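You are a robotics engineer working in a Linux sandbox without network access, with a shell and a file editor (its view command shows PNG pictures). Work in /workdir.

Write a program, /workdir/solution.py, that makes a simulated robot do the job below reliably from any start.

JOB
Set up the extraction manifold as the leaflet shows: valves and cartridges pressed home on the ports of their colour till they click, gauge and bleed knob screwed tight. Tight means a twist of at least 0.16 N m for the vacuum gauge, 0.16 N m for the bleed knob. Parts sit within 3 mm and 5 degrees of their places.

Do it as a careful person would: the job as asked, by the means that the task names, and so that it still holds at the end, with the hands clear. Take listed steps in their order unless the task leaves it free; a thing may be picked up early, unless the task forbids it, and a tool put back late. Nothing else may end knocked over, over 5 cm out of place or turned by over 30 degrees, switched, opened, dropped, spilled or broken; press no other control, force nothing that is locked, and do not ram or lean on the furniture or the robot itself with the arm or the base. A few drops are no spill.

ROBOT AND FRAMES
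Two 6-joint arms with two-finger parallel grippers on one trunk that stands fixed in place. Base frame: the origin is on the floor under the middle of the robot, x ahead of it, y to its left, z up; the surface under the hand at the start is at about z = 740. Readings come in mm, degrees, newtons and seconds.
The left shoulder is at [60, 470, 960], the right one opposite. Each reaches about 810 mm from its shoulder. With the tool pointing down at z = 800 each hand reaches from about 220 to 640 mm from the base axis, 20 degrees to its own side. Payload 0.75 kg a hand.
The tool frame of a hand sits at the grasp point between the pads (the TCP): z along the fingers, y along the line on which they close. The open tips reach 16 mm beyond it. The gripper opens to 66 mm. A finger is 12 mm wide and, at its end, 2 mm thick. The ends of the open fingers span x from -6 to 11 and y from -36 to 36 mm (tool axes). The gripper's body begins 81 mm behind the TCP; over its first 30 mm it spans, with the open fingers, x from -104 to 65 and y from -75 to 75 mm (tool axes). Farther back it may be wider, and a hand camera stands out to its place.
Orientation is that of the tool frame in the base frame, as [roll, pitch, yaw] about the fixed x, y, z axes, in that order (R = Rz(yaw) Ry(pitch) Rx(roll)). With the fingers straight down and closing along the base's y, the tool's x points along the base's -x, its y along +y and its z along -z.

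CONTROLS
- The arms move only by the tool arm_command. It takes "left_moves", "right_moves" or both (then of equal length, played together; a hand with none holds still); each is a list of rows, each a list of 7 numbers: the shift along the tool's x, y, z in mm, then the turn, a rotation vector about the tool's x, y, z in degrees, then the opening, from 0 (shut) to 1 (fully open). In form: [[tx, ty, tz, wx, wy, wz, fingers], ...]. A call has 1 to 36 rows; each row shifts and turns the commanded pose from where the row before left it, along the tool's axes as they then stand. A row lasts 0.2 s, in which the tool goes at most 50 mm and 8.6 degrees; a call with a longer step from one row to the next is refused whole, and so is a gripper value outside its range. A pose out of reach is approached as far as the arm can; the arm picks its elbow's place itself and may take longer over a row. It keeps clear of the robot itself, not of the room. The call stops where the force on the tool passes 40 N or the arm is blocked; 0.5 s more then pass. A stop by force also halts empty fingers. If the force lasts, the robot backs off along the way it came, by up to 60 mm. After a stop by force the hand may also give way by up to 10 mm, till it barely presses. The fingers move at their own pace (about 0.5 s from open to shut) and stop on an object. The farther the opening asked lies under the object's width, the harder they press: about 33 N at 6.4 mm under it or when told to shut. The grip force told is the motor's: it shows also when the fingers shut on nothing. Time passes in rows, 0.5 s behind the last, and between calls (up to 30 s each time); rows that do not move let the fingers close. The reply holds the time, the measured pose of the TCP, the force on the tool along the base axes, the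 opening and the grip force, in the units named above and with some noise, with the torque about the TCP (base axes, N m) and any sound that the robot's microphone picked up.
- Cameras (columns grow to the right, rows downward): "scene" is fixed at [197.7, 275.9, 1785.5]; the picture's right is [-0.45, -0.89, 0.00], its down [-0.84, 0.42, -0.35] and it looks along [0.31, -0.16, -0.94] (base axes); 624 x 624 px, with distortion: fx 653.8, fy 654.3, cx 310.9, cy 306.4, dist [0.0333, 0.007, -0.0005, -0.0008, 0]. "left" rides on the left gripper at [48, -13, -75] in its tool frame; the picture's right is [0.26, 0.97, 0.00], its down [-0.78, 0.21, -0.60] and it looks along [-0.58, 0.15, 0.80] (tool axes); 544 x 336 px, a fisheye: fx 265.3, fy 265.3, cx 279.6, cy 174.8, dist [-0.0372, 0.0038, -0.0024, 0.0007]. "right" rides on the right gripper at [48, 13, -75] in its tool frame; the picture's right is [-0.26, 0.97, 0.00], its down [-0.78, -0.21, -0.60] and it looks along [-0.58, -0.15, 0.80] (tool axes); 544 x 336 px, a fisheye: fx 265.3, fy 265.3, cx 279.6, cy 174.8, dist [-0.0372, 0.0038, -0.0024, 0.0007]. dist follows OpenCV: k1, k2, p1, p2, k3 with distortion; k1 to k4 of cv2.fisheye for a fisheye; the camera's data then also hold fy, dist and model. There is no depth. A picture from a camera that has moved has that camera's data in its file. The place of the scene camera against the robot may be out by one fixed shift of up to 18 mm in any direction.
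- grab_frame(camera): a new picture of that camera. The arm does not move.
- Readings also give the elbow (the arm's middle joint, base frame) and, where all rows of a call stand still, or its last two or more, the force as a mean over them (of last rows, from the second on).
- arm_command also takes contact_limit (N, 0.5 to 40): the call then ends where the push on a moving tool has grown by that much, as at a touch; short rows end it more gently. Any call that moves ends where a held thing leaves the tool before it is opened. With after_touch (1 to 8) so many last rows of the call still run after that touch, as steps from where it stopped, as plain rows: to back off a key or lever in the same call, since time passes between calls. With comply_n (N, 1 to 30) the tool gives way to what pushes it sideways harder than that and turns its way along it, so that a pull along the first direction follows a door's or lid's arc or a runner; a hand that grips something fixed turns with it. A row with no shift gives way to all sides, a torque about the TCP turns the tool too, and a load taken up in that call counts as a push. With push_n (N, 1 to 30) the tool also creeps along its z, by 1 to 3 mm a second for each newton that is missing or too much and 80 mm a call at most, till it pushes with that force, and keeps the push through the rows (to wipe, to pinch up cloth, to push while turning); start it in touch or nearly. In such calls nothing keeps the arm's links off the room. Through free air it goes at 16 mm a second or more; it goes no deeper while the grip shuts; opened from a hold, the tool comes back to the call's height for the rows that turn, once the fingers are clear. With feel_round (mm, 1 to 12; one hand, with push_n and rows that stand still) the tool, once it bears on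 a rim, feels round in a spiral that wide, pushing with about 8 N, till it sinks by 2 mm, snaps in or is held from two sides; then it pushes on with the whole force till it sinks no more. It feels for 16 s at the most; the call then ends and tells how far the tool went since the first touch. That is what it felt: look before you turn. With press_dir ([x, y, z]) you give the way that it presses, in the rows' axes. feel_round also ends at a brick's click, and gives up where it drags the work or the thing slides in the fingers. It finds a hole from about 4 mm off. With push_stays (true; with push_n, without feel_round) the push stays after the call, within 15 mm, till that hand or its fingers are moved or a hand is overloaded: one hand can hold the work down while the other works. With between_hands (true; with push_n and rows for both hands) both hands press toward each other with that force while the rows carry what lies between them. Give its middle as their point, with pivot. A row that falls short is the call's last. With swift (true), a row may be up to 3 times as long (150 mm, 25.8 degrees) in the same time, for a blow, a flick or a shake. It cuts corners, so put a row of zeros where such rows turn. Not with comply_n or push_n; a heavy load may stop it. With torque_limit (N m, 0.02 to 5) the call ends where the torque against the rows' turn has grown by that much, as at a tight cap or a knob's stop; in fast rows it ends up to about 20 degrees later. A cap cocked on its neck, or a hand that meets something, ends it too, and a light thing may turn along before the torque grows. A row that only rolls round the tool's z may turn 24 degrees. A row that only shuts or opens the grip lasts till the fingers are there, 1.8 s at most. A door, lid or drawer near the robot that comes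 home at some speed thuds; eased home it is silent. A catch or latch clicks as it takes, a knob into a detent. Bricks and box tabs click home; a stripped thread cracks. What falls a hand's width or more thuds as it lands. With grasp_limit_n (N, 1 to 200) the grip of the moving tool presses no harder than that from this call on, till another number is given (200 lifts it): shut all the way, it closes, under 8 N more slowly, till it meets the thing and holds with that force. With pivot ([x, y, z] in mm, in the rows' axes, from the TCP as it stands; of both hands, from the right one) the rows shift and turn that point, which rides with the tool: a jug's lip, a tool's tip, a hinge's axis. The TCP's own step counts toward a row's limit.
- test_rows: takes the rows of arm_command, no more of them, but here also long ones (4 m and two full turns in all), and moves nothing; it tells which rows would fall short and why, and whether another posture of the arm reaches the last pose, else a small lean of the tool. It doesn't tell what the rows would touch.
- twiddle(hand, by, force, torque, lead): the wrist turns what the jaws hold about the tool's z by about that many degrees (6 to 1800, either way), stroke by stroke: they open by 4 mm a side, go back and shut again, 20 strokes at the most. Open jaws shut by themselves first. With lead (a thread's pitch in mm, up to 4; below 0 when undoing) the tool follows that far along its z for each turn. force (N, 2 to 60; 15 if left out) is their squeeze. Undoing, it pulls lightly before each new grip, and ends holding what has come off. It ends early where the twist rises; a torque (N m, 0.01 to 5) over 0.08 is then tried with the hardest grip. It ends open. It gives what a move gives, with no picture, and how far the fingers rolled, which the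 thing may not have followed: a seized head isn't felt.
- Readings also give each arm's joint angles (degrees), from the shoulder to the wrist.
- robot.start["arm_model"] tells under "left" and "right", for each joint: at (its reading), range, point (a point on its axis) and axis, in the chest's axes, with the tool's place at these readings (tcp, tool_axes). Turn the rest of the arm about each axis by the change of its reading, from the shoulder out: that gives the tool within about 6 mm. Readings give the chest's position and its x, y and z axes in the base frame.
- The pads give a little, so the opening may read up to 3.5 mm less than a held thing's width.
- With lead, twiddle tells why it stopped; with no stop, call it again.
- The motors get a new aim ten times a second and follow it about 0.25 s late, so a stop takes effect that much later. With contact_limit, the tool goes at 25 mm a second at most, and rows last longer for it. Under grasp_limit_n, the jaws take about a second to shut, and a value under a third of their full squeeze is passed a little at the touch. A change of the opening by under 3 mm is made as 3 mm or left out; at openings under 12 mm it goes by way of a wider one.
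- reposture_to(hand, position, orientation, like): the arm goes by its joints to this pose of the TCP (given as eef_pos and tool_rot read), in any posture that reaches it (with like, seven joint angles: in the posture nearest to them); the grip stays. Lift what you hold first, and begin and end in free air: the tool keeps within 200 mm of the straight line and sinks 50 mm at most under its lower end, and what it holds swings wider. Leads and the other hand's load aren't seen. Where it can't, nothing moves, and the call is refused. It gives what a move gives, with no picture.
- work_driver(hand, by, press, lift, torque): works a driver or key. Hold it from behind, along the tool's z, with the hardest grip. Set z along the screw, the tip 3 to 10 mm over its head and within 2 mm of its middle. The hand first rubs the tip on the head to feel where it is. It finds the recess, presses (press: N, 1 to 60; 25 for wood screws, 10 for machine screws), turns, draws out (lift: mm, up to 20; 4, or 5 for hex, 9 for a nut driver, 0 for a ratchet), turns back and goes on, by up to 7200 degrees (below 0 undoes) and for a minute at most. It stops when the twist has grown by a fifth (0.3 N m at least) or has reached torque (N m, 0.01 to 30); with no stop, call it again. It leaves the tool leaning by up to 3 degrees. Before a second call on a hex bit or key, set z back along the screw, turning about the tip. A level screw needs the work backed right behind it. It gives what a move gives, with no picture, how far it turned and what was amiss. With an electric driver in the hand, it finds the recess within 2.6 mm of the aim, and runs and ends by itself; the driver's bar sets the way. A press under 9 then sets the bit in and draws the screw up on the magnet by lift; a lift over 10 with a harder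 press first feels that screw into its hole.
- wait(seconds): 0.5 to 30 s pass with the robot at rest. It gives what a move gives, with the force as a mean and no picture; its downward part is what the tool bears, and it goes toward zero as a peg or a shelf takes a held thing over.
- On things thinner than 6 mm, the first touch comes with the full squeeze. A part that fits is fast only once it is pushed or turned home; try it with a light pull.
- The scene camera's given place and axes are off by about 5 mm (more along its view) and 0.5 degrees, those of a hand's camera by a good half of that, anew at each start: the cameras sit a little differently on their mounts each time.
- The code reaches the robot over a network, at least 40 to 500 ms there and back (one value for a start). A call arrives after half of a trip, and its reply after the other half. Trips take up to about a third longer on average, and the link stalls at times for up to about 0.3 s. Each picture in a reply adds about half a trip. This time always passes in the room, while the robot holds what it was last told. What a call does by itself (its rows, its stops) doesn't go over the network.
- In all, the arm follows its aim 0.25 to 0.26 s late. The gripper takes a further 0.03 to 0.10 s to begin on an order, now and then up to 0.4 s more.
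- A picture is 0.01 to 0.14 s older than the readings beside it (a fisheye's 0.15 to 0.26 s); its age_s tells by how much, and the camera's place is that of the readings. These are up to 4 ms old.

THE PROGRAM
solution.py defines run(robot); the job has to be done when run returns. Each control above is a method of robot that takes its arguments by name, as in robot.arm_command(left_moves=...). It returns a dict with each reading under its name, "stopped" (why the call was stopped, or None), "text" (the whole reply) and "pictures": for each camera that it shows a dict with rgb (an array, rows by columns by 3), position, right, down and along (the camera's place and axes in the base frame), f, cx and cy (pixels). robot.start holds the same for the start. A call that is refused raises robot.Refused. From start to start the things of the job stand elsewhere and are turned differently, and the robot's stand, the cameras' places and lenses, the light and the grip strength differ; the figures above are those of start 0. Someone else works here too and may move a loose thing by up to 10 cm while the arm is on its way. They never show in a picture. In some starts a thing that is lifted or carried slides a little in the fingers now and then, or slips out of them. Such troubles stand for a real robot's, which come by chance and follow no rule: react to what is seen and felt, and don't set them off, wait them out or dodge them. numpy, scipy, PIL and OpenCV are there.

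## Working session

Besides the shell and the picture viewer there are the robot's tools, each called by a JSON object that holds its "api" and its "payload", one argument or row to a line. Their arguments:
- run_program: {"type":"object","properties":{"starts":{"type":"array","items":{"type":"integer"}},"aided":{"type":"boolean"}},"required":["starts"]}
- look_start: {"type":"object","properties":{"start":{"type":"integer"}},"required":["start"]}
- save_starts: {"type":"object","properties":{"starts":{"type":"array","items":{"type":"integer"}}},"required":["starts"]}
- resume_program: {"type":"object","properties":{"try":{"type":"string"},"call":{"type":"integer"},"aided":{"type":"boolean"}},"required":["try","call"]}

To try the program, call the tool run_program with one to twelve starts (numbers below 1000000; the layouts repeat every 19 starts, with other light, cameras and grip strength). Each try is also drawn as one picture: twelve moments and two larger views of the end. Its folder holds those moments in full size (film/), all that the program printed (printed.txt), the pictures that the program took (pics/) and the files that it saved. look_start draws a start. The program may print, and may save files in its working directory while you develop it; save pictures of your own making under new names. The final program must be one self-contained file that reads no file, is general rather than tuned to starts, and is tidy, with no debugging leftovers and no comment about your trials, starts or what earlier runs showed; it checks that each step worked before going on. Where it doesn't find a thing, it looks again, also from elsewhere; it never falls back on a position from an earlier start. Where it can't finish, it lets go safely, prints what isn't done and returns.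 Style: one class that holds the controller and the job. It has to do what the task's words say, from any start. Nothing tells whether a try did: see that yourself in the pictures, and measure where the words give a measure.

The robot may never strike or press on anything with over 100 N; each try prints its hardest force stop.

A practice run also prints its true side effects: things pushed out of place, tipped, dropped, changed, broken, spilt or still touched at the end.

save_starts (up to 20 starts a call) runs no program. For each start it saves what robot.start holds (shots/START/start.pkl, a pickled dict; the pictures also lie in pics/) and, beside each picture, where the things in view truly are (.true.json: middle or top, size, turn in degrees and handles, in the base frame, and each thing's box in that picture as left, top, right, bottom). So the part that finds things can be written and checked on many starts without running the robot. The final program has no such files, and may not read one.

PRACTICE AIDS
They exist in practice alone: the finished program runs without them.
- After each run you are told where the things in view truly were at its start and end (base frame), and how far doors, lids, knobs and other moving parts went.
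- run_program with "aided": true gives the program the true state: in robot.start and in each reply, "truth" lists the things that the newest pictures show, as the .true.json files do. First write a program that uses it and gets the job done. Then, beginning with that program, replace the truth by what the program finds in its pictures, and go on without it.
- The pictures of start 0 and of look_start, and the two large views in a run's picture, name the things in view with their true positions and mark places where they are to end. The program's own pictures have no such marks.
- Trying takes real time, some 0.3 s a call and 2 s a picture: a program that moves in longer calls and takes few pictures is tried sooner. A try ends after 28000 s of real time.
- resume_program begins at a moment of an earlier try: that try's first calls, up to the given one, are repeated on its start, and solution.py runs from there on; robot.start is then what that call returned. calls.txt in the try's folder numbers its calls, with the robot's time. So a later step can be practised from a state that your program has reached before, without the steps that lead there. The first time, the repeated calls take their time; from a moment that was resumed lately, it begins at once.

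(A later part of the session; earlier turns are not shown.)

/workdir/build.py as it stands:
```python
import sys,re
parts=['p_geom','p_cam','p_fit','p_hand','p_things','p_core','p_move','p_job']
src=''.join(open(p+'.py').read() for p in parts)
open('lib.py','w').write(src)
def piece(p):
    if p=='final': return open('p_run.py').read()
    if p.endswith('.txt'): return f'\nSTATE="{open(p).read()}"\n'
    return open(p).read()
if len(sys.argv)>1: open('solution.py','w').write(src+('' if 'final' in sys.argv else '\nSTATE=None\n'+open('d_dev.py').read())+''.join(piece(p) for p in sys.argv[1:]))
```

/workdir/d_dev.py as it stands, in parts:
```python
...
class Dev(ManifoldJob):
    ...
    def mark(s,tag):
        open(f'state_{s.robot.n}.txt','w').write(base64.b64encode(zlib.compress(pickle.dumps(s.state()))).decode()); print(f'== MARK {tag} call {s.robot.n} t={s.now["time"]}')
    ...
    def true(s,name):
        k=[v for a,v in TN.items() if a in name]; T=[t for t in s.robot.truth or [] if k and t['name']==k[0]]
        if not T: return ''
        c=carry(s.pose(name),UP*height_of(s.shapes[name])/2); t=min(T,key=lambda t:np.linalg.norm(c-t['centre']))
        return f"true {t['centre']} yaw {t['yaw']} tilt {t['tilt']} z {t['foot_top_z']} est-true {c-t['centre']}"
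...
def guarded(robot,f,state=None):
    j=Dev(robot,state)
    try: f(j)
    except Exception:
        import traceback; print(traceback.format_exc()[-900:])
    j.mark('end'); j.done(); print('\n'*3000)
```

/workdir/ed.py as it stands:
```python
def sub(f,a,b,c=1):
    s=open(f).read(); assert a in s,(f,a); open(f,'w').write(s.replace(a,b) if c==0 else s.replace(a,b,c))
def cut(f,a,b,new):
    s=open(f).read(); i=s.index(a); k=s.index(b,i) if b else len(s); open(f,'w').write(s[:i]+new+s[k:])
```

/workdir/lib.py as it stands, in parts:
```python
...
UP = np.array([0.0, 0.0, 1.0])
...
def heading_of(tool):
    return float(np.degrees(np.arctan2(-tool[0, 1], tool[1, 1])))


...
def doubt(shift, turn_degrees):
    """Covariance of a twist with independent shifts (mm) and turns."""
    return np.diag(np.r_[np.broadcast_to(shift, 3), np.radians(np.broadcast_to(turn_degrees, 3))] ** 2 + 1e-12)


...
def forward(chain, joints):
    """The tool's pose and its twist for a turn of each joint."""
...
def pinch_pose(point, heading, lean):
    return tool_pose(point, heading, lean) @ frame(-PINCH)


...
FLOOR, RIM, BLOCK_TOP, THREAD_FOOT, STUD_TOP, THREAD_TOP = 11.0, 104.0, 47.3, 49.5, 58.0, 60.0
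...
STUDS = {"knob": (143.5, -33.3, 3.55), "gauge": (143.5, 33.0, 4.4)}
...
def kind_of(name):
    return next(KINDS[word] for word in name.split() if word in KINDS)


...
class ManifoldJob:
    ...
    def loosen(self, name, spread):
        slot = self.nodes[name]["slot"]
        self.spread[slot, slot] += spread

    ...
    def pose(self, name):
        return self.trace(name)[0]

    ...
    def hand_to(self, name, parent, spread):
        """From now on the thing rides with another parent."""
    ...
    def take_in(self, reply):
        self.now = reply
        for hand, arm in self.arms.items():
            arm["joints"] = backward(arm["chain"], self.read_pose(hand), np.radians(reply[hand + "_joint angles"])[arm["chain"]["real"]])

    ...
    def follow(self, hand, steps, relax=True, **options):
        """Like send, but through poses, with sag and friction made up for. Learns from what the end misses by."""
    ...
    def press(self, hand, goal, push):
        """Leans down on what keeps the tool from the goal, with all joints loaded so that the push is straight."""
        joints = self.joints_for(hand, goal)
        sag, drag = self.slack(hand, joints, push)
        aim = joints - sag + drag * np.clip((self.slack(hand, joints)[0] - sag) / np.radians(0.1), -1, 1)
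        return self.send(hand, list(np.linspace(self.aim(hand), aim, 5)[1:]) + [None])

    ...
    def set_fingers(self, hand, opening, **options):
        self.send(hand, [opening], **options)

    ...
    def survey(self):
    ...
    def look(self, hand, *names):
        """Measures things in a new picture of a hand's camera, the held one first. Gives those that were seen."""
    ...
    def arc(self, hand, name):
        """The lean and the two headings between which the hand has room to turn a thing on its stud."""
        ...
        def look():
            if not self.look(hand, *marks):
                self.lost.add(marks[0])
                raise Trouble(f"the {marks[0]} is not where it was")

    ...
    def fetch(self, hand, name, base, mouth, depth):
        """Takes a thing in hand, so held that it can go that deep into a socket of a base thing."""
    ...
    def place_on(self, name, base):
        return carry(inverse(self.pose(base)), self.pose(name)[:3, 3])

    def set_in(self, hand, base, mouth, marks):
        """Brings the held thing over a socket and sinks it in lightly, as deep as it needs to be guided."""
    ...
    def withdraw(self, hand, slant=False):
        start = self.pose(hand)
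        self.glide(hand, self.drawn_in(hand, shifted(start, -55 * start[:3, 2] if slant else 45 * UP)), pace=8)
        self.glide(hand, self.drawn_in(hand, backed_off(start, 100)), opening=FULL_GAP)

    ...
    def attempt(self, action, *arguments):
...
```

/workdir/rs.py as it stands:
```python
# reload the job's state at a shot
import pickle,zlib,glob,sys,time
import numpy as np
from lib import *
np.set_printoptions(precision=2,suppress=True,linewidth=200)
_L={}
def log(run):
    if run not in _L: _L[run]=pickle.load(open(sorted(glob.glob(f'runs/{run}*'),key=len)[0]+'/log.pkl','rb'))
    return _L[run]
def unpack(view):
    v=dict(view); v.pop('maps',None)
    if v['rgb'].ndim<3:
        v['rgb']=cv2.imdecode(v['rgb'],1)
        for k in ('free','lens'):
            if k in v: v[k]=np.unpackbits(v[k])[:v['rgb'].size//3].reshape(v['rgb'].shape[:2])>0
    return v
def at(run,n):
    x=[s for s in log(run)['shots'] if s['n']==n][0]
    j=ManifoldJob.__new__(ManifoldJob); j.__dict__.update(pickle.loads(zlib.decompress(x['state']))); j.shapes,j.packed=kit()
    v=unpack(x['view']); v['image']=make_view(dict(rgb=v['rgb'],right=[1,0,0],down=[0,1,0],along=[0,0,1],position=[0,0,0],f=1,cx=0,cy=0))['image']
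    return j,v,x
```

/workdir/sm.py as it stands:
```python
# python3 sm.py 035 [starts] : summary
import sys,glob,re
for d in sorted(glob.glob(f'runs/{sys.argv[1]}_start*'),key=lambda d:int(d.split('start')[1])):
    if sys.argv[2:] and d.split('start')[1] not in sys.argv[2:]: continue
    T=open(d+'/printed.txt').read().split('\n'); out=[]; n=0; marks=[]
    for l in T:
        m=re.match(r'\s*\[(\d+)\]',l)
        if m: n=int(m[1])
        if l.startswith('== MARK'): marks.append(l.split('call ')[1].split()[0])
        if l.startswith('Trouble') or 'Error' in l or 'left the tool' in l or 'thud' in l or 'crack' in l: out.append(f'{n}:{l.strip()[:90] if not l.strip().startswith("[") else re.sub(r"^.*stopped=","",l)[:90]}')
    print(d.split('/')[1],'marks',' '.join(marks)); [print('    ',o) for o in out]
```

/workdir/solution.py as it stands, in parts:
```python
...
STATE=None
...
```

```bash
cd /workdir && python3 - <<'E'
from ed import *
sub('sm.py',"    print(d.split('/')[1]","    out=[o for i,o in enumerate(out) if not('left the tool' in o and any('left the tool' in p for p in out[max(0,i-2):i]))][:14]\n    print(d.split('/')[1]")
E
for s in 1 2 3 4 5 6 7 8 9 10 11 12; do echo "== $s"; grep -E '^(knob|gauge) ' runs/035_start$s/printed.txt | sed -E 's/true \[[^]]*\] yaw ([-0-9.]+) tilt ([0-9]+) z \[([0-9.]+),.*/y\1 z\3/' | awk 'NR<=9 || /gauge/' | head -18 | cut -c1-80; done
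```

```text
== 1
knob 6.4 32 -0.01 [-0.05, -0.05, -0.06, -0.04] y-68.0 z796.0
knob 5.6 32 -0.01 [-0.08, -0.04, -0.01, -0.02] y-51.0 z795.0
knob 4.5 32 -0.01 [-0.06, -0.03, -0.04, -0.03] y-32.0 z794.0
knob 3.4 32 -0.01 [-0.02, -0.08, -0.07, 0.02] y-14.0 z793.0
knob 2.1 32 -0.01 [-0.05, -0.06, -0.03, -0.1] y-13.0 z792.0
knob 0.9 32 -0.01 [-0.05, -0.03, -0.12, -0.1] y-3.0 z790.0
knob -0.3 32 -0.01 [0.22, 0.18, 0.14, 0.13] y-88.0 z790.0
knob -0.6 39 -0.01 [0.18, 0.21, 0.2, 0.21] y-88.0 z790.0
knob -0.6 47 -0.01 [0.14, 0.12, 0.12, 0.19] y-88.0 z790.0
== 2
knob 6.7 32 -0.06 [0.01, -0.06, -0.07, -0.05] y-35.0 z796.0
knob 6.2 32 -0.06 [-0.06, 0.03, -0.03, -0.07] y-35.0 z795.0
knob 5.1 32 -0.06 [0.01, 0.0, -0.04, -0.06] y-36.0 z794.0
knob 3.8 32 -0.06 [-0.05, -0.02, -0.01, -0.04] y-35.0 z793.0
knob 2.7 32 -0.06 [-0.03, -0.05, 0.02, 0.01] y-35.0 z791.0
knob 1.3 32 -0.06 [-0.18, -0.16, -0.13, 0.15] y-34.0 z790.0
knob 0.6 32 -0.06 [0.16, 0.15, 0.22, 0.26] y-45.0 z790.0
knob 0.7 32 -0.06 [0.27, 0.13, 0.2, 0.14] y-44.0 z790.0
knob 0.6 32 -0.06 [0.18, 0.21, 0.18, 0.19] y-44.0 z790.0
gauge 2.9 19 -0.02 [-0.2, -0.13, -0.2, -0.16] y67.0 z793.0
gauge 2.5 19 -0.02 [-0.17, -0.17, -0.2, -0.21] y-113.0 z792.0
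gauge 2.0 19 -0.02 [-0.1, -0.15, -0.21, -0.22] y67.0 z792.0
gauge 1.4 19 -0.02 [-0.31, 0.03, -0.07, -0.2] y-115.0 z791.0
gauge 0.8 19 -0.02 [-0.07, -0.2, -0.24, -0.13] y64.0 z791.0
gauge 0.3 19 -0.02 [-0.08, -0.25, -0.03, 0.02] y-112.0 z790.0
gauge -0.2 23 -0.02 [0.02, 0.02, 0.05, -0.02] y-112.0 z790.0
gauge -0.3 27 -0.02 [0.18, 0.08, 0.14, 0.2] y-113.0 z790.0
gauge -0.3 33 -0.02 [0.21, 0.26, 0.14, 0.15] y-113.0 z790.0
== 3
knob 6.4 32 0.0 [-0.04, -0.09, -0.03, -0.09] y-58.0 z796.0
knob 5.9 32 0.0 [-0.06, -0.07, -0.05, -0.11] y-59.0 z795.0
knob 5.0 32 0.0 [-0.11, -0.08, -0.08, -0.08] y-58.0 z794.0
knob 3.4 32 0.0 [-0.09, -0.06, -0.11, -0.07] y-59.0 z793.0
knob 2.2 32 0.0 [-0.07, -0.08, -0.12, -0.08] y-59.0 z791.0
knob 0.9 32 0.0 [-0.17, -0.13, -0.13, 0.3] y-54.0 z790.0
knob -0.3 32 0.0 [0.4, 0.39, 0.4, 0.39] y-54.0 z790.0
gauge 2.8 19 -0.04 [-0.15, 0.15, -0.15, -0.18] y56.0 z793.0
gauge 2.2 19 -0.04 [-0.18, -0.19, -0.16, -0.08] y-153.0 z792.0
gauge 1.6 19 -0.04 [-0.03, 0.02, -0.16, -0.09] y9.0 z791.0
gauge 1.0 19 -0.04 [-0.22, -0.26, -0.24, -0.29] y164.0 z791.0
gauge 0.5 19 -0.04 [-0.29, -0.28, -0.17, -0.23] y-42.0 z790.0
gauge -0.2 19 -0.04 [-0.17, 0.24, 0.25, 0.17] y-103.0 z790.0
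== 4
knob 6.6 32 -0.05 [-0.04, -0.01, -0.03, -0.05] y-36.0 z796.0
knob 5.9 32 -0.05 [0.01, -0.02, -0.01, -0.03] y-36.0 z795.0
knob 4.8 32 -0.05 [-0.03, -0.06, -0.04, -0.01] y-35.0 z794.0
knob 3.5 32 -0.05 [-0.0, -0.04, -0.03, -0.02] y-35.0 z793.0
knob 2.3 32 -0.05 [-0.0, -0.0, -0.03, -0.05] y-36.0 z791.0
knob 0.9 32 -0.05 [-0.14, -0.15, -0.12, 0.24] y-35.0 z790.0
knob 0.1 32 -0.05 [0.29, 0.27, 0.29, 0.32] y-35.0 z790.0
gauge 3.0 19 -0.03 [-0.2, -0.15, -0.19, -0.23] y37.0 z792.0
gauge 2.3 19 -0.03 [-0.14, -0.16, -0.15, -0.2] y169.0 z792.0
gauge 1.7 19 -0.03 [-0.22, -0.15, -0.18, -0.19] y-53.0 z791.0
gauge 1.0 19 -0.03 [-0.07, -0.07, -0.2, -0.21] y85.0 z791.0
gauge 0.4 19 -0.03 [-0.18, -0.3, -0.05, 0.09] y-95.0 z790.0
gauge -0.2 19 -0.03 [0.05, 0.05, 0.0, -0.0] y-95.0 z790.0
gauge -0.4 23 -0.03 [0.02, 0.05, 0.17, 0.06] y-96.0 z790.0
gauge -0.5 27 -0.03 [0.08, 0.11, 0.1, 0.14] y-96.0 z790.0
gauge -0.1 33 -0.03 [0.21, 0.23, 0.17, 0.17] y-96.0 z790.0
gauge 0.1 40 -0.03 [0.13, 0.18, 0.16, 0.11] y-97.0 z790.0
gauge -0.2 48 -0.03 [0.21, 0.2, 0.21, 0.19] y-97.0 z790.0
== 5
knob 6.7 32 -0.03 [-0.03, -0.04, -0.07, -0.04] y-103.0 z796.0
knob 5.7 32 -0.03 [-0.08, -0.06, -0.14, -0.09] y-104.0 z795.0
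knob 4.4 32 -0.03 [-0.07, -0.06, -0.04, -0.07] y-104.0 z794.0
knob 3.4 32 -0.03 [-0.05, -0.08, -0.05, -0.06] y-103.0 z793.0
knob 2.1 32 -0.03 [-0.09, -0.12, -0.11, -0.09] y-36.0 z792.0
knob 1.0 32 -0.03 [-0.09, -0.17, -0.14, -0.14] y11.0 z790.0
knob 0.1 32 -0.03 [-0.21, 0.3, 0.25, 0.19] y-95.0 z790.0
gauge 3.1 19 -0.07 [-0.09, -0.12, -0.18, -0.11] y24.0 z793.0
gauge 3.1 19 -0.07 [-0.17, -0.15, -0.08, -0.12] y-172.0 z792.0
gauge 3.1 19 -0.07 [-0.21, -0.16, -0.18, -0.13] y1.0 z791.0
gauge 3.1 19 -0.07 [-0.18, -0.16, -0.07, -0.17] y-168.0 z791.0
gauge 3.1 19 -0.07 [-0.25, -0.13, -0.17, -0.19] y37.0 z791.0
gauge 0.3 19 -0.07 [-0.22, -0.21, -0.25, -0.15] y-112.0 z790.0
gauge 0.3 19 -0.07 [-0.08, -0.01, -0.0, 0.04] y-139.0 z790.0
gauge 0.3 19 -0.07 [0.12, 0.12, 0.17, 0.09] y-139.0 z790.0
gauge 0.3 23 -0.07 [0.18, 0.15, 0.06, 0.26] y-139.0 z790.0
gauge 0.3 27 -0.07 [0.29, 0.25, 0.24, 0.27] y-138.0 z790.0
== 6
knob 6.4 32 -0.04 [-0.03, -0.06, -0.04, -0.02] y-59.0 z796.0
knob 5.8 32 -0.04 [-0.01, 0.04, -0.06, -0.02] y-59.0 z795.0
knob 4.8 32 -0.04 [-0.04, -0.03, -0.04, 0.0] y-58.0 z794.0
knob 3.6 32 -0.04 [-0.05, -0.06, -0.04, 0.01] y-59.0 z793.0
knob 2.4 32 -0.04 [-0.01, -0.06, -0.03, 0.01] y-59.0 z791.0
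knob 1.0 32 -0.04 [-0.1, -0.03, -0.05, 0.3] y-56.0 z790.0
knob 0.3 32 -0.04 [0.38, 0.38, 0.36, 0.34] y-56.0 z790.0
gauge 2.6 19 -0.02 [-0.15, -0.12, -0.22, -0.19] y119.0 z792.0
gauge 2.0 19 -0.02 [-0.16, -0.22, -0.1, -0.2] y-106.0 z792.0
gauge 2.0 19 -0.02 [-0.16, -0.19, -0.23, -0.1] y28.0 z791.0
gauge 0.8 19 -0.02 [-0.27, -0.3, -0.27, -0.31] y165.0 z791.0
gauge 0.7 19 -0.02 [-0.26, -0.12, -0.05, 0.17] y-15.0 z790.0
gauge 0.7 19 -0.02 [0.2, 0.21, 0.17, 0.23] y-15.0 z790.0
gauge -0.5 19 -0.02 [0.24, 0.35, 0.22, 0.24] y-15.0 z790.0
== 7
knob 6.6 32 -0.03 [-0.04, -0.01, -0.06, 0.0] y-79.0 z796.0
knob 5.9 32 -0.03 [-0.03, -0.02, -0.04, -0.05] y-60.0 z795.0
knob 4.6 32 -0.03 [-0.04, 0.05, -0.05, -0.04] y-55.0 z794.0
knob 3.6 32 -0.03 [-0.05, -0.05, -0.09, -0.02] y-34.0 z793.0
knob 2.2 32 -0.03 [-0.03, -0.06, -0.05, 0.01] y-16.0 z792.0
knob 1.0 32 -0.03 [-0.08, -0.09, -0.02, -0.07] y3.0 z790.0
knob 0.0 32 -0.03 [0.14, 0.23, 0.2, 0.23] y-89.0 z790.0
gauge 3.1 19 -0.07 [-0.13, -0.06, -0.05, -0.13] y7.0 z793.0
gauge 2.5 19 -0.07 [-0.09, -0.07, -0.2, -0.1] y164.0 z792.0
gauge 1.7 19 -0.07 [-0.12, -0.05, -0.13, -0.14] y-39.0 z791.0
gauge 1.2 19 -0.07 [-0.12, -0.28, -0.28, -0.09] y115.0 z791.0
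gauge 0.4 19 -0.07 [-0.14, -0.15, -0.07, -0.16] y-88.0 z790.0
gauge -0.2 19 -0.07 [-0.1, 0.2, 0.13, 0.26] y-150.0 z790.0
gauge -0.2 23 -0.07 [0.21, 0.24, 0.23, 0.25] y-150.0 z790.0
== 8
knob 6.3 32 -0.03 [-0.0, 0.04, 0.02, 0.02] y-35.0 z796.0
knob 5.3 32 -0.03 [0.0, 0.07, 0.06, -0.0] y-36.0 z795.0
knob 4.4 32 -0.03 [0.01, 0.0, 0.04, -0.03] y-36.0 z794.0
knob 3.0 32 -0.03 [-0.03, -0.02, 0.07, -0.01] y-35.0 z793.0
knob 1.6 32 -0.03 [0.01, -0.01, -0.01, 0.02] y-13.0 z791.0
knob 0.8 32 -0.03 [-0.1, 0.03, -0.08, -0.05] y9.0 z790.0
knob -0.2 32 -0.03 [0.16, 0.15] y-45.0 z790.0
knob -0.2 39 -0.03 [] y-45.0 z790.0
knob -0.2 47 -0.03 [] y-46.0 z790.0
== 9
knob 6.6 32 -0.01 [-0.1, -0.09, -0.07, -0.05] y-105.0 z796.0
knob 5.4 32 -0.01 [-0.06, -0.06, -0.1, -0.09] y-104.0 z795.0
knob 4.1 32 -0.01 [-0.08, -0.14, -0.09, -0.09] y-104.0 z794.0
knob 2.9 32 -0.01 [-0.05, -0.11, -0.09, -0.08] y-103.0 z793.0
knob 1.5 32 -0.01 [-0.13, -0.21, -0.15, -0.18] y-108.0 z791.0
knob 1.1 32 -0.01 [-0.17, -0.2, -0.19, 0.12] y-104.0 z790.0
knob -0.1 32 -0.01 [0.15, 0.15, 0.2, 0.2] y-104.0 z790.0
knob -0.4 39 -0.01 [0.24, 0.25, 0.25, 0.32] y-104.0 z790.0
gauge 3.1 19 -0.05 [-0.14, -0.26, -0.21, -0.23] y31.0 z792.0
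gauge 2.4 19 -0.05 [-0.2, -0.18, -0.16, -0.17] y165.0 z792.0
gauge 2.3 19 -0.05 [-0.12, -0.01, -0.23, -0.13] y-63.0 z791.0
gauge 1.5 19 -0.05 [-0.21, -0.17, -0.23, -0.13] y73.0 z791.0
gauge 0.8 19 -0.05 [-0.22, -0.27, -0.11, 0.0] y-118.0 z790.0
gauge -0.1 19 -0.05 [-0.02, -0.13, 0.06, 0.18] y-118.0 z790.0
gauge -0.2 23 -0.05 [0.12, 0.11, 0.16, 0.08] y-118.0 z790.0
gauge -0.1 27 -0.05 [0.14, 0.1, 0.11, 0.09] y-118.0 z790.0
gauge -0.2 33 -0.05 [0.18, 0.15, 0.16, 0.18] y-118.0 z790.0
gauge -0.4 40 -0.05 [0.19, 0.15, 0.16, 0.14] y-118.0 z790.0
== 10
knob 5.1 32 -0.05 [-0.04, -0.03, -0.06, -0.02] y-104.0 z796.0
knob 4.7 32 -0.05 [-0.07, -0.01, -0.03, -0.06] y-103.0 z795.0
knob 4.1 32 -0.05 [-0.06, -0.01, -0.03, 0.02] y-103.0 z794.0
knob 3.1 32 -0.05 [0.01, 0.01, -0.04, -0.05] y-103.0 z793.0
knob 1.8 32 -0.05 [-0.03, -0.04, -0.01, -0.11] y-103.0 z791.0
knob 0.5 32 -0.05 [-0.13, -0.11, -0.08, -0.17] y-79.0 z790.0
knob -0.7 32 -0.05 [0.02, 0.14, 0.09, 0.08] y-108.0 z790.0
knob -0.8 39 -0.05 [0.18, 0.14, 0.14, 0.26] y-107.0 z790.0
knob -0.9 47 -0.05 [0.19, 0.19, 0.19, 0.26] y-106.0 z790.0
gauge 2.6 19 0.04 [-0.15, -0.2, -0.14, -0.24] y61.0 z793.0
gauge 2.2 19 0.04 [-0.14, -0.07, -0.2, -0.23] y-102.0 z792.0
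gauge 1.7 19 0.04 [-0.36, -0.13, -0.13, -0.14] y95.0 z792.0
gauge 1.3 19 0.04 [0.06, -0.11, 0.0, 0.03] y-67.0 z791.0
gauge 0.8 19 0.04 [-0.03, 0.13, -0.17, 0.14] y130.0 z791.0
gauge 0.3 19 0.04 [-0.04, -0.09, -0.04, -0.02] y-40.0 z790.0
gauge -0.2 19 0.04 [-0.14, 0.1, 0.01, -0.07] y-135.0 z790.0
gauge -0.5 23 0.04 [0.0, 0.04, -0.05, 0.04] y-134.0 z790.0
gauge -0.4 27 0.04 [0.13, 0.07, 0.06, 0.21] y-135.0 z790.0
== 11
knob 6.2 32 -0.04 [-0.02, -0.04, -0.02, -0.01] y-105.0 z796.0
knob 5.4 32 -0.04 [-0.06, 0.0, -0.04, -0.02] y-104.0 z795.0
knob 4.3 32 -0.04 [0.05, 0.03, -0.0, -0.02] y-103.0 z794.0
knob 3.1 32 -0.04 [0.03, -0.02, -0.05, -0.02] y-103.0 z793.0
knob 1.9 32 -0.04 [0.05, -0.03, -0.04, -0.04] y-104.0 z791.0
knob 0.6 32 -0.04 [-0.03, -0.18, -0.18, 0.29] y-102.0 z790.0
knob 0.2 32 -0.04 [0.28, 0.37, 0.32, 0.34] y-102.0 z790.0
== 12
knob 6.7 32 -0.04 [-0.09, -0.1, -0.09, -0.07] y-80.0 z796.0
knob 5.6 32 -0.04 [-0.11, -0.09, -0.11, 0.03] y-80.0 z795.0
knob 4.9 32 -0.04 [-0.11, -0.05, -0.09, -0.08] y-80.0 z794.0
knob 3.8 32 -0.04 [-0.09, -0.08, -0.08, -0.06] y-81.0 z793.0
knob 2.4 32 -0.04 [-0.09, -0.07, -0.05, -0.01] y-81.0 z791.0
knob 1.2 32 -0.04 [-0.15, -0.15, -0.14, 0.02] y-69.0 z790.0
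knob 0.2 32 -0.04 [0.09, 0.13, 0.06, 0.13] y-86.0 z790.0
knob -0.2 39 -0.04 [0.14, 0.14, 0.13, 0.06] y-86.0 z790.0
knob 0.0 47 -0.04 [0.08, 0.09, 0.08, 0.15] y-86.0 z790.0
```

```bash
cd /workdir && cat x16.py; for r in 028 029 030; do echo == $r; grep -v '^$' runs/${r}_start0/printed.txt | grep -vE ': ok ' | cut -c1-150 | tail -22; done
```

```text
def job(j):
    j.survey(); hand='right'
    for name in ('knob','gauge'):
        j.attempt(j.screw,name); j.mark(name)
        kind=kind_of(name); lean,last,first=j.arc(hand,name); gap=kind['width']+7
        at=lambda h: pinch_pose(j.pose(name)[:3,3]+UP*kind['at'],h,lean)
        sweep=lambda a,b:[at(h) for h in np.linspace(a,b,2+int(abs(b-a)/7.4))[1:]]
        j.glide(hand,backed_off(at(last),45),opening=gap+4); j.look(hand,'tank',name); j.glide(hand,at(last),pace=8); j.look(hand,'tank',name)
        for grip in ((0,10,17,24,200) if name=='knob' else (0,9,14,19,25,200)):
            r=[]
            for k in range(4):
                j.follow(hand,[gap,*sweep(last,first),None,0 if grip else gap,*sweep(first,last)],relax=False,grasp_limit_n=grip or 10)
                way=j.read_pose(hand)[:3,2]; r.append(round(float(j.now[hand+'_wrist_torque']@way/way[2]),2))
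            j.look(hand,'tank',name)
            print('GRIP',name,grip,j.now[hand+'_grasp_force'],j.gap(hand),r,round(np.mean(r),3),j.true(name))
        j.set_fingers(hand,gap); j.withdraw(hand)
def run(robot): guarded(robot,job,STATE)
== 028
  [162] right lid: FAIL 0.51/112/s1 [0. 0. 0.] [0. 0. 0.] true [535.0, 70.0, 860.0] yaw -90.0 tilt 1 z [838.0, 883.0] est-true [ 2.8  3.1 -2.7]
[162] up 6: t=272.9 pinch [538.1  -0.9 909.2] miss None F [-3.3, -2.5, -3.8] T [0.1, 0.0, 0.01] gap 14.7 33.1
   in valve [-0.7 -0.5  1.5] tilt [-0.1  0.1] LID true [535.0, 70.0, 860.0] yaw -90.0 tilt 1 z [838.0, 883.0] es
  [164] right lid: FAIL 0.52/114/s2 [0. 0. 0.] [0. 0. 0.] true [535.0, 70.0, 861.0] yaw -90.0 tilt 2 z [838.0, 884.0] est-true [ 2.8  3.1 -3.7]
[164] up 10: t=275.7 pinch [538.   -1.  910.2] miss None F [7.1, 6.1, -0.4] T [-0.26, 0.18, 0.02] gap 14.7 33.2
   in valve [-0.6 -0.6  2.5] tilt [-0.   0.2] LID true [535.0, 70.0, 861.0] yaw -90.0 tilt 2 z [838.0, 884.0] es
  [166] right lid: FAIL 0.45/99/s1 [0. 0. 0.] [0. 0. 0.] true [535.0, 68.0, 862.0] yaw -90.0 tilt 2 z [838.0, 887.0] est-true [ 2.8  5.1 -4.7]
[166] up 14: t=278.6 pinch [537.5  -2.2 912.6] miss None F [-3.6, -3.1, -4.5] T [0.09, -0.13, 0.01] gap 14.7 33.6
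   in valve [ 0.8 -1.2  4.8] tilt [-0.3  0.2] LID true [535.0, 68.0, 862.0] yaw -90.0 tilt 2 z [838.0, 887.0] es
  [168] right lid: FAIL 0.26/58/s1 [0. 0. 0.] [0. 0. 0.] true [535.0, 68.0, 867.0] yaw -90.0 tilt 5 z [838.0, 897.0] est-true [ 2.8  5.1 -9.7]
[168] up 18: t=281.7 pinch [537.5  -1.8 920.8] miss None F [0.9, 0.8, -2.6] T [-0.11, 0.13, -0.03] gap 14.7 32.7
   in valve [ 0.1 -1.2 13. ] tilt [ 0. -0.] LID true [535.0, 68.0, 867.0] yaw -90.0 tilt 5 z [838.0, 897.0] es
  [170] right lid: FAIL 0.19/42/s2 [0. 0. 0.] [0. 0. 0.] true [535.0, 67.0, 871.0] yaw -90.0 tilt 7 z [838.0, 904.0] est-true [  2.8   6.1 -13.7]
[170] up 24: t=284.7 pinch [537.5  -1.8 927.2] miss None F [-5.4, -5.1, -5.1] T [0.08, -0.06, 0.01] gap 14.7 33.1
   in valve [ 0.2 -1.2 19.4] tilt [0.1 0. ] LID true [535.0, 67.0, 871.0] yaw -90.0 tilt 7 z [838.0, 904.0] es
  [172] right lid: FAIL 0.16/36/s0 [0. 0. 0.] [0. 0. 0.] true [535.0, 67.0, 876.0] yaw -90.0 tilt 9 z [838.0, 913.0] est-true [  2.8   6.1 -18.7]
[172] up 30: t=287.5 pinch [538.4  -1.1 934.9] miss None F [-5.9, -5.9, -5.1] T [0.19, -0.2, 0.02] gap 14.7 32.7
   in valve [-0.6 -0.3 27.1] tilt [ 0.2 -0.1] LID true [535.0, 67.0, 876.0] yaw -90.0 tilt 9 z [838.0, 913.0] es
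== MARK end call 172 t=287.5
== 029
[162] up 5 20: t=273.7 pinch [537.7  -1.3 906.6] miss None F [6.7, 6.4, -1.0] T [-0.15, 0.21, 0.07] gap 14.7 32.6
   in valve [-0.1 -1.  -1.2] tilt [-0.1  0.1] LID true [534.0, 71.0, 859.0] yaw -90.0 tilt 1 z [838.0, 881.0] es
[164] up 6 -20: t=277.3 pinch [537.7  -1.6 908. ] miss None F [-2.1, -4.0, -2.8] T [-0.03, -0.06, 0.02] gap 14.7 33.2
   in valve [-0.2 -1.3 -0.2] tilt [0.5 0.5] LID true [534.0, 70.0, 860.0] yaw -90.0 tilt 1 z [838.0, 882.0] es
[166] up 7 20: t=281.0 pinch [537.8   0.2 917.8] miss None F [-1.5, -0.3, -0.2] T [-0.1, -0.03, 0.02] gap 14.7 33.6
   in valve [-1.6 -0.4  9.6] tilt [ 0.2 -0.8] LID true [534.0, 70.0, 858.0] yaw -90.0 tilt 0 z [838.0, 878.0] es
[168] up 8 -20: t=284.6 pinch [539.9  -2.9 915.3] miss None F [0.9, 0.0, 0.0] T [0.02, 0.04, -0.02] gap 14.7 32.7
   in valve [1.1 1.5 7.2] tilt [ 0.4 -0.5] LID true [534.0, 70.0, 858.0] yaw -90.0 tilt 0 z [838.0, 878.0] es
[170] up 9 20: t=288.2 pinch [538.2  -1.5 915.6] miss None F [8.5, 6.5, 1.8] T [-0.19, 0.21, 0.12] gap 14.7 33.1
   in valve [-0.1 -0.2  7.4] tilt [ 0.3 -0.3] LID true [534.0, 70.0, 858.0] yaw -90.0 tilt 0 z [838.0, 878.0] es
[172] up 10 -20: t=291.8 pinch [537.5  -0.3 915.7] miss None F [-6.7, -9.9, -2.0] T [0.02, -0.1, 0.03] gap 14.7 32.5
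   in valve [-1.6 -1.2  7.5] tilt [0.4 0.1] LID true [534.0, 70.0, 858.0] yaw -90.0 tilt 0 z [838.0, 878.0] es
[174] up 15 0: t=295.4 pinch [538.1  -0.1 917.1] miss None F [4.3, 5.3, 0.8] T [-0.25, 0.19, 0.0] gap 14.7 33.7
   in valve [-1.6 -0.6  8.9] tilt [0.2 0.1] LID true [534.0, 70.0, 858.0] yaw -90.0 tilt 0 z [838.0, 878.0] es
== MARK end call 174 t=295.4
== 030
   [437] t=1325.8 stopped=stopped in row 8 (right hand): the held thing left the tool; the commanded pose is now the measured one []
[437] final stopped in row 8 (right hand): the held thing left the tool; the commanded pose is now the measured one 59: t=1325.8 pinch [570.8 -62.9 83
5 [144.1  32.5  49.4] true [570.0, -74.0, 807.0] yaw -108.0 tilt 0 z [790.0, 823.0] est-true [-0.9  4.3 -0.5]
   [440] t=1333.6 stopped=stopped in row 9 (right hand): the held thing left the tool; the commanded pose is now the measured one []
[440] final stopped in row 9 (right hand): the held thing left the tool; the commanded pose is now the measured one 56: t=1333.6 pinch [572.4 -63.7 83
6 [144.1  32.4  49.4] true [570.0, -74.0, 807.0] yaw -108.0 tilt 0 z [790.0, 823.0] est-true [-0.9  4.3 -0.4]
   [443] t=1342.7 stopped=stopped in row 10 (right hand): the held thing left the tool; the commanded pose is now the measured one []
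[443] final stopped in row 10 (right hand): the held thing left the tool; the commanded pose is now the measured one 52: t=1342.7 pinch [571.1 -63.2 8
7 [144.1  32.3  49.3] true [571.0, -74.0, 807.0] yaw -108.0 tilt 0 z [790.0, 823.0] est-true [-2.   4.3 -0.5]
   [446] t=1352.1 stopped=stopped in row 10 (right hand): the held thing left the tool; the commanded pose is now the measured one []
[446] final stopped in row 10 (right hand): the held thing left the tool; the commanded pose is now the measured one 52: t=1352.1 pinch [572.6 -63.7 8
8 [144.1  32.2  49.3] true [571.0, -74.0, 807.0] yaw -108.0 tilt 0 z [790.0, 823.0] est-true [-2.   4.3 -0.5]
   [449] t=1360.3 stopped=stopped in row 10 (right hand): the held thing left the tool; the commanded pose is now the measured one []
[449] final stopped in row 10 (right hand): the held thing left the tool; the commanded pose is now the measured one 52: t=1360.3 pinch [572.9 -63.  8
9 [144.1  32.1  49.3] true [571.0, -74.0, 807.0] yaw -108.0 tilt 0 z [790.0, 823.0] est-true [-2.   4.3 -0.5]
   [452] t=1369.1 stopped=stopped in row 9 (right hand): the held thing left the tool; the commanded pose is now the measured one []
[452] final stopped in row 9 (right hand): the held thing left the tool; the commanded pose is now the measured one 54: t=1369.1 pinch [572.9 -64.6 83
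10 [144.2  32.1  49.3] true [571.0, -74.0, 807.0] yaw -108.0 tilt 0 z [790.0, 823.0] est-true [-2.1  4.2 -0.5]
   [455] t=1378.2 stopped=stopped in row 8 (right hand): the held thing left the tool; the commanded pose is now the measured one []
[455] final stopped in row 8 (right hand): the held thing left the tool; the commanded pose is now the measured one 59: t=1378.2 pinch [572.  -63.6 83
11 [144.2  32.   49.3] true [571.0, -74.0, 807.0] yaw -108.0 tilt 0 z [790.0, 823.0] est-true [-2.1  4.3 -0.5]
== MARK end call 459 t=1386.0
```

```bash
cd /workdir && grep -h '^GRIP' runs/03[0-3]*/printed.txt | sed -E 's/true \[[^]]*\] yaw ([-0-9.]+).*/y\1/' | cut -c1-90; cat > t40.py <<'E'
from rs import *
run,a,b=sys.argv[1],int(sys.argv[2]),int(sys.argv[3])
L=log(run); j,_,_=at(run,min(s['n'] for s in L['shots'] if s['n']>=a)); hand='right'
for n,k,kw,r in L['calls']:
    if a<=n<=b and k=='arm_command':
        j.take_in({**r}); arm=j.arms[hand]; pose,rates=forward(arm['chain'],arm['joints'])
        F=np.array(r[hand+'_contact_force']);T=np.array(r[hand+'_wrist_torque'])
        tau=rates[:3].T@F/1000+rates[3:].T@T; z=pose[:3,2]
        print(n,len(kw['right_moves']),'G',round(kw.get('grasp_limit_n',0)),r['right_grasp_force'],'gap',r['right_finger_gap'],'F',F,'T',T,'tau',tau,'hd %.0f ln %.0f'%(heading_of(pose),np.degrees(np.arccos(-z[2]))),'S' if r['stopped'] else '')
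E
python3 t40.py 035_start12 258 309 | cut -c1-170
```

```text
GRIP knob 0 0.2 31.9 [-0.02, -0.01, -0.04, -0.02] -0.023 y-98.0
GRIP knob 10 9.5 25.7 [0.05, 0.14, 0.08, 0.16] 0.108 y-98.0
GRIP knob 17 15.1 25.4 [0.2, 0.26, -0.04, 0.15] 0.143 y-99.0
GRIP knob 24 0.1 33.1 [0.21, 0.24, 0.2, 0.02] 0.167 y-98.0
GRIP knob 200 32.8 25.2 [0.43, 0.34, 0.39, 0.34] 0.375 y-99.0
GRIP gauge 0 0.0 51.4 [-0.08, -0.08, -0.03, -0.02] -0.052 y-66.0
GRIP gauge 9 8.1 43.2 [0.01, 0.04, 0.07, 0.07] 0.048 y-66.0
GRIP gauge 14 12.1 43.0 [0.22, 0.25, 0.14, 0.19] 0.2 y-66.0
GRIP gauge 19 17.9 43.0 [0.38, 0.32, 0.43, 0.41] 0.385 y-66.0
GRIP gauge 25 22.4 42.7 [0.5, 0.55, 0.52, 0.46] 0.508 y-66.0
GRIP gauge 200 32.7 42.5 [0.66, 0.61, 0.63, 0.65] 0.638 y-66.0
258 12 G 0 0.2 gap 33.0 F [-5.  -4.6 -1.5] T [ 0.11  0.07 -0.01] tau [-0.08  1.78  2.22 -0.45  1.26  0.03] hd 107 ln 33 
260 17 G 0 0.1 gap 33.0 F [1.4 1.1 0.2] T [-0.16  0.1  -0.03] tau [-0.11 -0.18 -0.46 -0.09 -0.11 -0.03] hd 17 ln 32 
261 32 G 32 0.2 gap 33.0 F [-6.8 -8.8  1.9] T [ 0.18 -0.04  0.07] tau [-1.06  0.27  2.82  0.14  1.62  0.02] hd 17 ln 32 
262 32 G 32 0.0 gap 33.0 F [-8.5 -8.5  1.7] T [ 0.2  -0.03  0.03] tau [-0.31  0.51  3.19  0.34  1.69  0.07] hd 17 ln 32 
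263 32 G 32 0.0 gap 33.0 F [-7.6 -9.5  2.1] T [ 0.16 -0.05  0.06] tau [-1.08  0.31  3.11  0.15  1.79  0.02] hd 17 ln 32 
265 32 G 12 10.2 gap 25.5 F [-10.4 -11.4   1.8] T [0.24 0.08 0.02] tau [-0.85  0.99  4.33  0.46  2.34  0.12] hd 16 ln 32 
266 32 G 12 9.7 gap 25.2 F [-7.4 -7.5  2.5] T [0.3  0.03 0.04] tau [-0.32 -0.21  2.4   0.35  1.32  0.12] hd 17 ln 32 
267 32 G 12 10.1 gap 25.2 F [-12.6 -11.7   2.2] T [0.29 0.06 0.05] tau [-0.08  0.94  4.72  0.62  2.42  0.11] hd 17 ln 32 
268 32 G 12 10.1 gap 25.2 F [-13.7 -11.6   3.4] T [0.24 0.07 0.04] tau [0.39 0.37 4.58 0.64 2.44 0.1 ] hd 17 ln 32 
270 32 G 12 9.9 gap 25.2 F [-8.6 -9.4  2.4] T [0.33 0.05 0.05] tau [-0.66  0.17  3.16  0.39  1.72  0.13] hd 17 ln 32 
271 32 G 12 9.4 gap 25.2 F [-11.3 -11.    2.5] T [0.34 0.05 0.08] tau [-0.26  0.52  4.11  0.53  2.14  0.11] hd 17 ln 32 
272 32 G 12 9.8 gap 25.2 F [-10.   -9.4   2. ] T [0.29 0.1  0.04] tau [-0.11  0.61  3.69  0.55  1.89  0.13] hd 17 ln 32 
273 32 G 12 10.0 gap 25.2 F [-10.7 -10.3   0.7] T [ 0.17 -0.1   0.06] tau [-0.21  1.47  4.46  0.41  2.19  0.01] hd 17 ln 32 
275 32 G 12 10.2 gap 25.2 F [-11.   -9.6   2.1] T [0.3  0.04 0.03] tau [0.18 0.62 3.89 0.57 1.95 0.13] hd 17 ln 32 
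276 32 G 12 9.3 gap 25.2 F [-10.6 -10.3   2.8] T [0.29 0.07 0.1 ] tau [-0.21  0.26  3.74  0.47  1.98  0.07] hd 17 ln 32 
277 32 G 12 9.9 gap 25.2 F [-11.5 -10.2   2.9] T [0.3  0.06 0.05] tau [0.14 0.28 3.88 0.56 2.03 0.12] hd 17 ln 32 
278 32 G 12 9.8 gap 25.2 F [-11.9 -11.    3. ] T [0.28 0.04 0.05] tau [-0.05  0.33  4.12  0.53  2.2   0.1 ] hd 17 ln 32 
280 32 G 12 10.3 gap 25.2 F [-11.9 -10.    2. ] T [0.3  0.05 0.06] tau [0.4  0.84 4.24 0.64 2.06 0.11] hd 17 ln 32 
281 32 G 12 9.6 gap 25.2 F [-10.3  -7.9   0.5] T [0.32 0.04 0.07] tau [0.69 1.32 3.87 0.64 1.7  0.11] hd 17 ln 32 
282 32 G 12 10.1 gap 25.2 F [-11.6  -9.5   2.7] T [0.3  0.05 0.07] tau [0.51 0.34 3.81 0.61 1.89 0.1 ] hd 17 ln 32 
283 32 G 12 9.9 gap 25.2 F [-9.8 -9.3  2.5] T [0.31 0.06 0.09] tau [-0.1   0.26  3.42  0.47  1.77  0.09] hd 17 ln 32 
285 32 G 12 9.7 gap 25.2 F [-11.6  -8.4   2.7] T [0.35 0.08 0.09] tau [1.01 0.23 3.53 0.69 1.67 0.11] hd 17 ln 32 
286 32 G 12 9.6 gap 25.2 F [-10.8  -9.3   2.4] T [0.2  0.1  0.03] tau [0.24 0.54 3.79 0.55 1.97 0.09] hd 17 ln 32 
287 32 G 12 10.1 gap 25.2 F [-11.6 -10.8   2.9] T [0.28 0.05 0.09] tau [-0.04  0.39  4.08  0.51  2.11  0.07] hd 17 ln 33 
288 32 G 12 10.3 gap 25.2 F [-11.8  -8.6   1.8] T [ 0.28 -0.08  0.09] tau [1.   0.74 3.88 0.59 1.78 0.05] hd 17 ln 32 
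290 32 G 32 32.8 gap 25.0 F [-18.1 -15.6   6.8] T [0.44 0.17 0.1 ] tau [ 0.45 -0.78  5.34  0.84  3.02  0.16] hd 17 ln 32 
291 32 G 32 33.3 gap 25.0 F [-17.  -14.1   5.3] T [0.37 0.15 0.06] tau [ 0.61 -0.12  5.29  0.85  2.83  0.16] hd 17 ln 32 
292 32 G 32 33.1 gap 25.0 F [-16.4 -14.6   5.7] T [0.32 0.14 0.04] tau [ 0.13 -0.34  5.16  0.74  2.88  0.15] hd 17 ln 32 
293 32 G 32 32.5 gap 25.0 F [-13.2 -11.8   5. ] T [0.33 0.1  0.19] tau [ 0.22 -0.57  3.95  0.51  2.19  0.02] hd 18 ln 32 
295 32 G 32 33.1 gap 25.2 F [-9.1 -9.   2.4] T [0.28 0.06 0.23] tau [-0.16  0.26  3.22  0.32  1.65 -0.04] hd 18 ln 33 
296 32 G 32 32.4 gap 25.0 F [-9.5 -8.4  2.4] T [0.3  0.02 0.27] tau [ 0.31  0.21  3.14  0.35  1.52 -0.07] hd 17 ln 33 
297 32 G 32 33.2 gap 25.0 F [-8.5 -8.8  2.3] T [0.37 0.04 0.25] tau [-0.28  0.18  3.01  0.32  1.5  -0.02] hd 17 ln 32 
298 32 G 32 32.7 gap 25.0 F [-7.2 -7.1  0.2] T [0.27 0.02 0.25] tau [-0.05  1.17  3.09  0.29  1.36 -0.07] hd 17 ln 32 
300 32 G 39 32.9 gap 25.0 F [-8.2 -8.7  2.4] T [0.27 0.01 0.26] tau [-0.36  0.13  2.92  0.21  1.53 -0.08] hd 17 ln 32 
301 32 G 39 33.2 gap 25.0 F [-8.5 -8.5  1.9] T [0.28 0.01 0.26] tau [-0.15  0.43  3.11  0.26  1.54 -0.08] hd 17 ln 32 
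302 32 G 39 32.6 gap 25.0 F [-8.7 -8.2  2.8] T [0.3  0.01 0.27] tau [ 0.07 -0.14  2.75  0.27  1.4  -0.08] hd 17 ln 33 
303 32 G 39 33.0 gap 25.0 F [ -9.9 -10.1   2.5] T [0.29 0.01 0.19] tau [-0.38  0.37  3.59  0.32  1.89 -0.02] hd 17 ln 32 
305 32 G 47 33.3 gap 25.0 F [-8.9 -8.2  2.6] T [0.32 0.08 0.25] tau [ 0.13  0.04  2.9   0.36  1.46 -0.04] hd 17 ln 32 
306 32 G 47 32.9 gap 25.0 F [-8.9 -8.3  1.6] T [0.27 0.01 0.21] tau [ 0.04  0.64  3.26  0.34  1.58 -0.04] hd 17 ln 32 
307 32 G 47 32.8 gap 25.0 F [-8.4 -8.8  2.4] T [0.31 0.03 0.23] tau [-0.36  0.15  2.98  0.28  1.54 -0.03] hd 17 ln 32 
308 32 G 47 32.9 gap 25.0 F [-6.9 -8.   2.3] T [0.27 0.02 0.27] tau [-0.56 -0.    2.5   0.13  1.34 -0.09] hd 17 ln 32 
```

```bash
cd /workdir && grep -l torque_limit x*.py old/* 2>/dev/null; cat > x18.py <<'E'
def job(j):
    j.survey(); hand='right'
    for name in ('knob','gauge'):
        kind, mouth = kind_of(name), np.append(STUDS[name][:2], THREAD_TOP)
        def on():
            j.fetch(hand, name, "tank", mouth, kind["entry"]); j.set_in(hand, "tank", mouth, ["tank"])
        j.attempt(on); j.press(hand, j.pose(hand), 0); j.hand_to(name, "tank", doubt([0.5, 0.5, 1.5], 1.0))
        lean,last,first=j.arc(hand,name); gap=kind['width']+7; print('ARC',lean,last,first)
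        at=lambda h: pinch_pose(j.pose(name)[:3,3]+UP*kind['at'],h,lean)
        sweep=lambda a,b:[at(h) for h in np.linspace(a,b,2+int(abs(b-a)/7.4))[1:]]
        def height():
            j.loosen("tank", doubt([0.3, 0.3, 0], [0, 0, 0.1])); j.loosen(name, doubt([0.1, 0.1, 0.8], 0.2))
            j.look(hand, "tank", name)
            return j.place_on(name, "tank")[2] - THREAD_FOOT
        def stroke(G,lim,span=None):
            a=first if span is None else min(first,last+span)
            j.follow(hand,[gap,*sweep(heading_of(j.pose(hand)),a),None,0],relax=False,grasp_limit_n=G)
            T0=j.now[hand+'_wrist_torque'][2]
            s=j.follow(hand,sweep(a,last),relax=False,**({'torque_limit':lim} if lim else {}))
            return f"{lim}:{'-' if not s else 'T' if 'torque' in s else 'L' if 'left the' in s else 'F'}{a-heading_of(j.pose(hand)):.0f}/{j.now[hand+'_wrist_torque'][2]-T0:.2f}"
        j.set_fingers(hand,gap); j.follow(hand, sweep(heading_of(j.pose(hand)), first)); height(); j.follow(hand, sweep(first, last))
        for k in range(9):
            left=height()
            if left<0.3 and k>3: break
            r=[stroke(12,0),stroke(12,0.1),stroke(12,0.2),stroke(33 if name=='knob' else 22,0.2)]
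            print('RUN',name,round(left,1),*r,j.true(name))
        j.mark(name+' seated')
        for G in ((33,33) if name=='knob' else (22,33)):
            r=[stroke(G,lim,40) for lim in (0.12,0.16,0.2,0.25,0.3,0.36,0.45)]
            print('RUN',name,round(height(),1),G,*r,j.true(name))
        j.set_fingers(hand,gap); j.withdraw(hand)
def run(robot): guarded(robot,job,STATE)
E
python3 build.py x18.py
```

```text
(no output)
```

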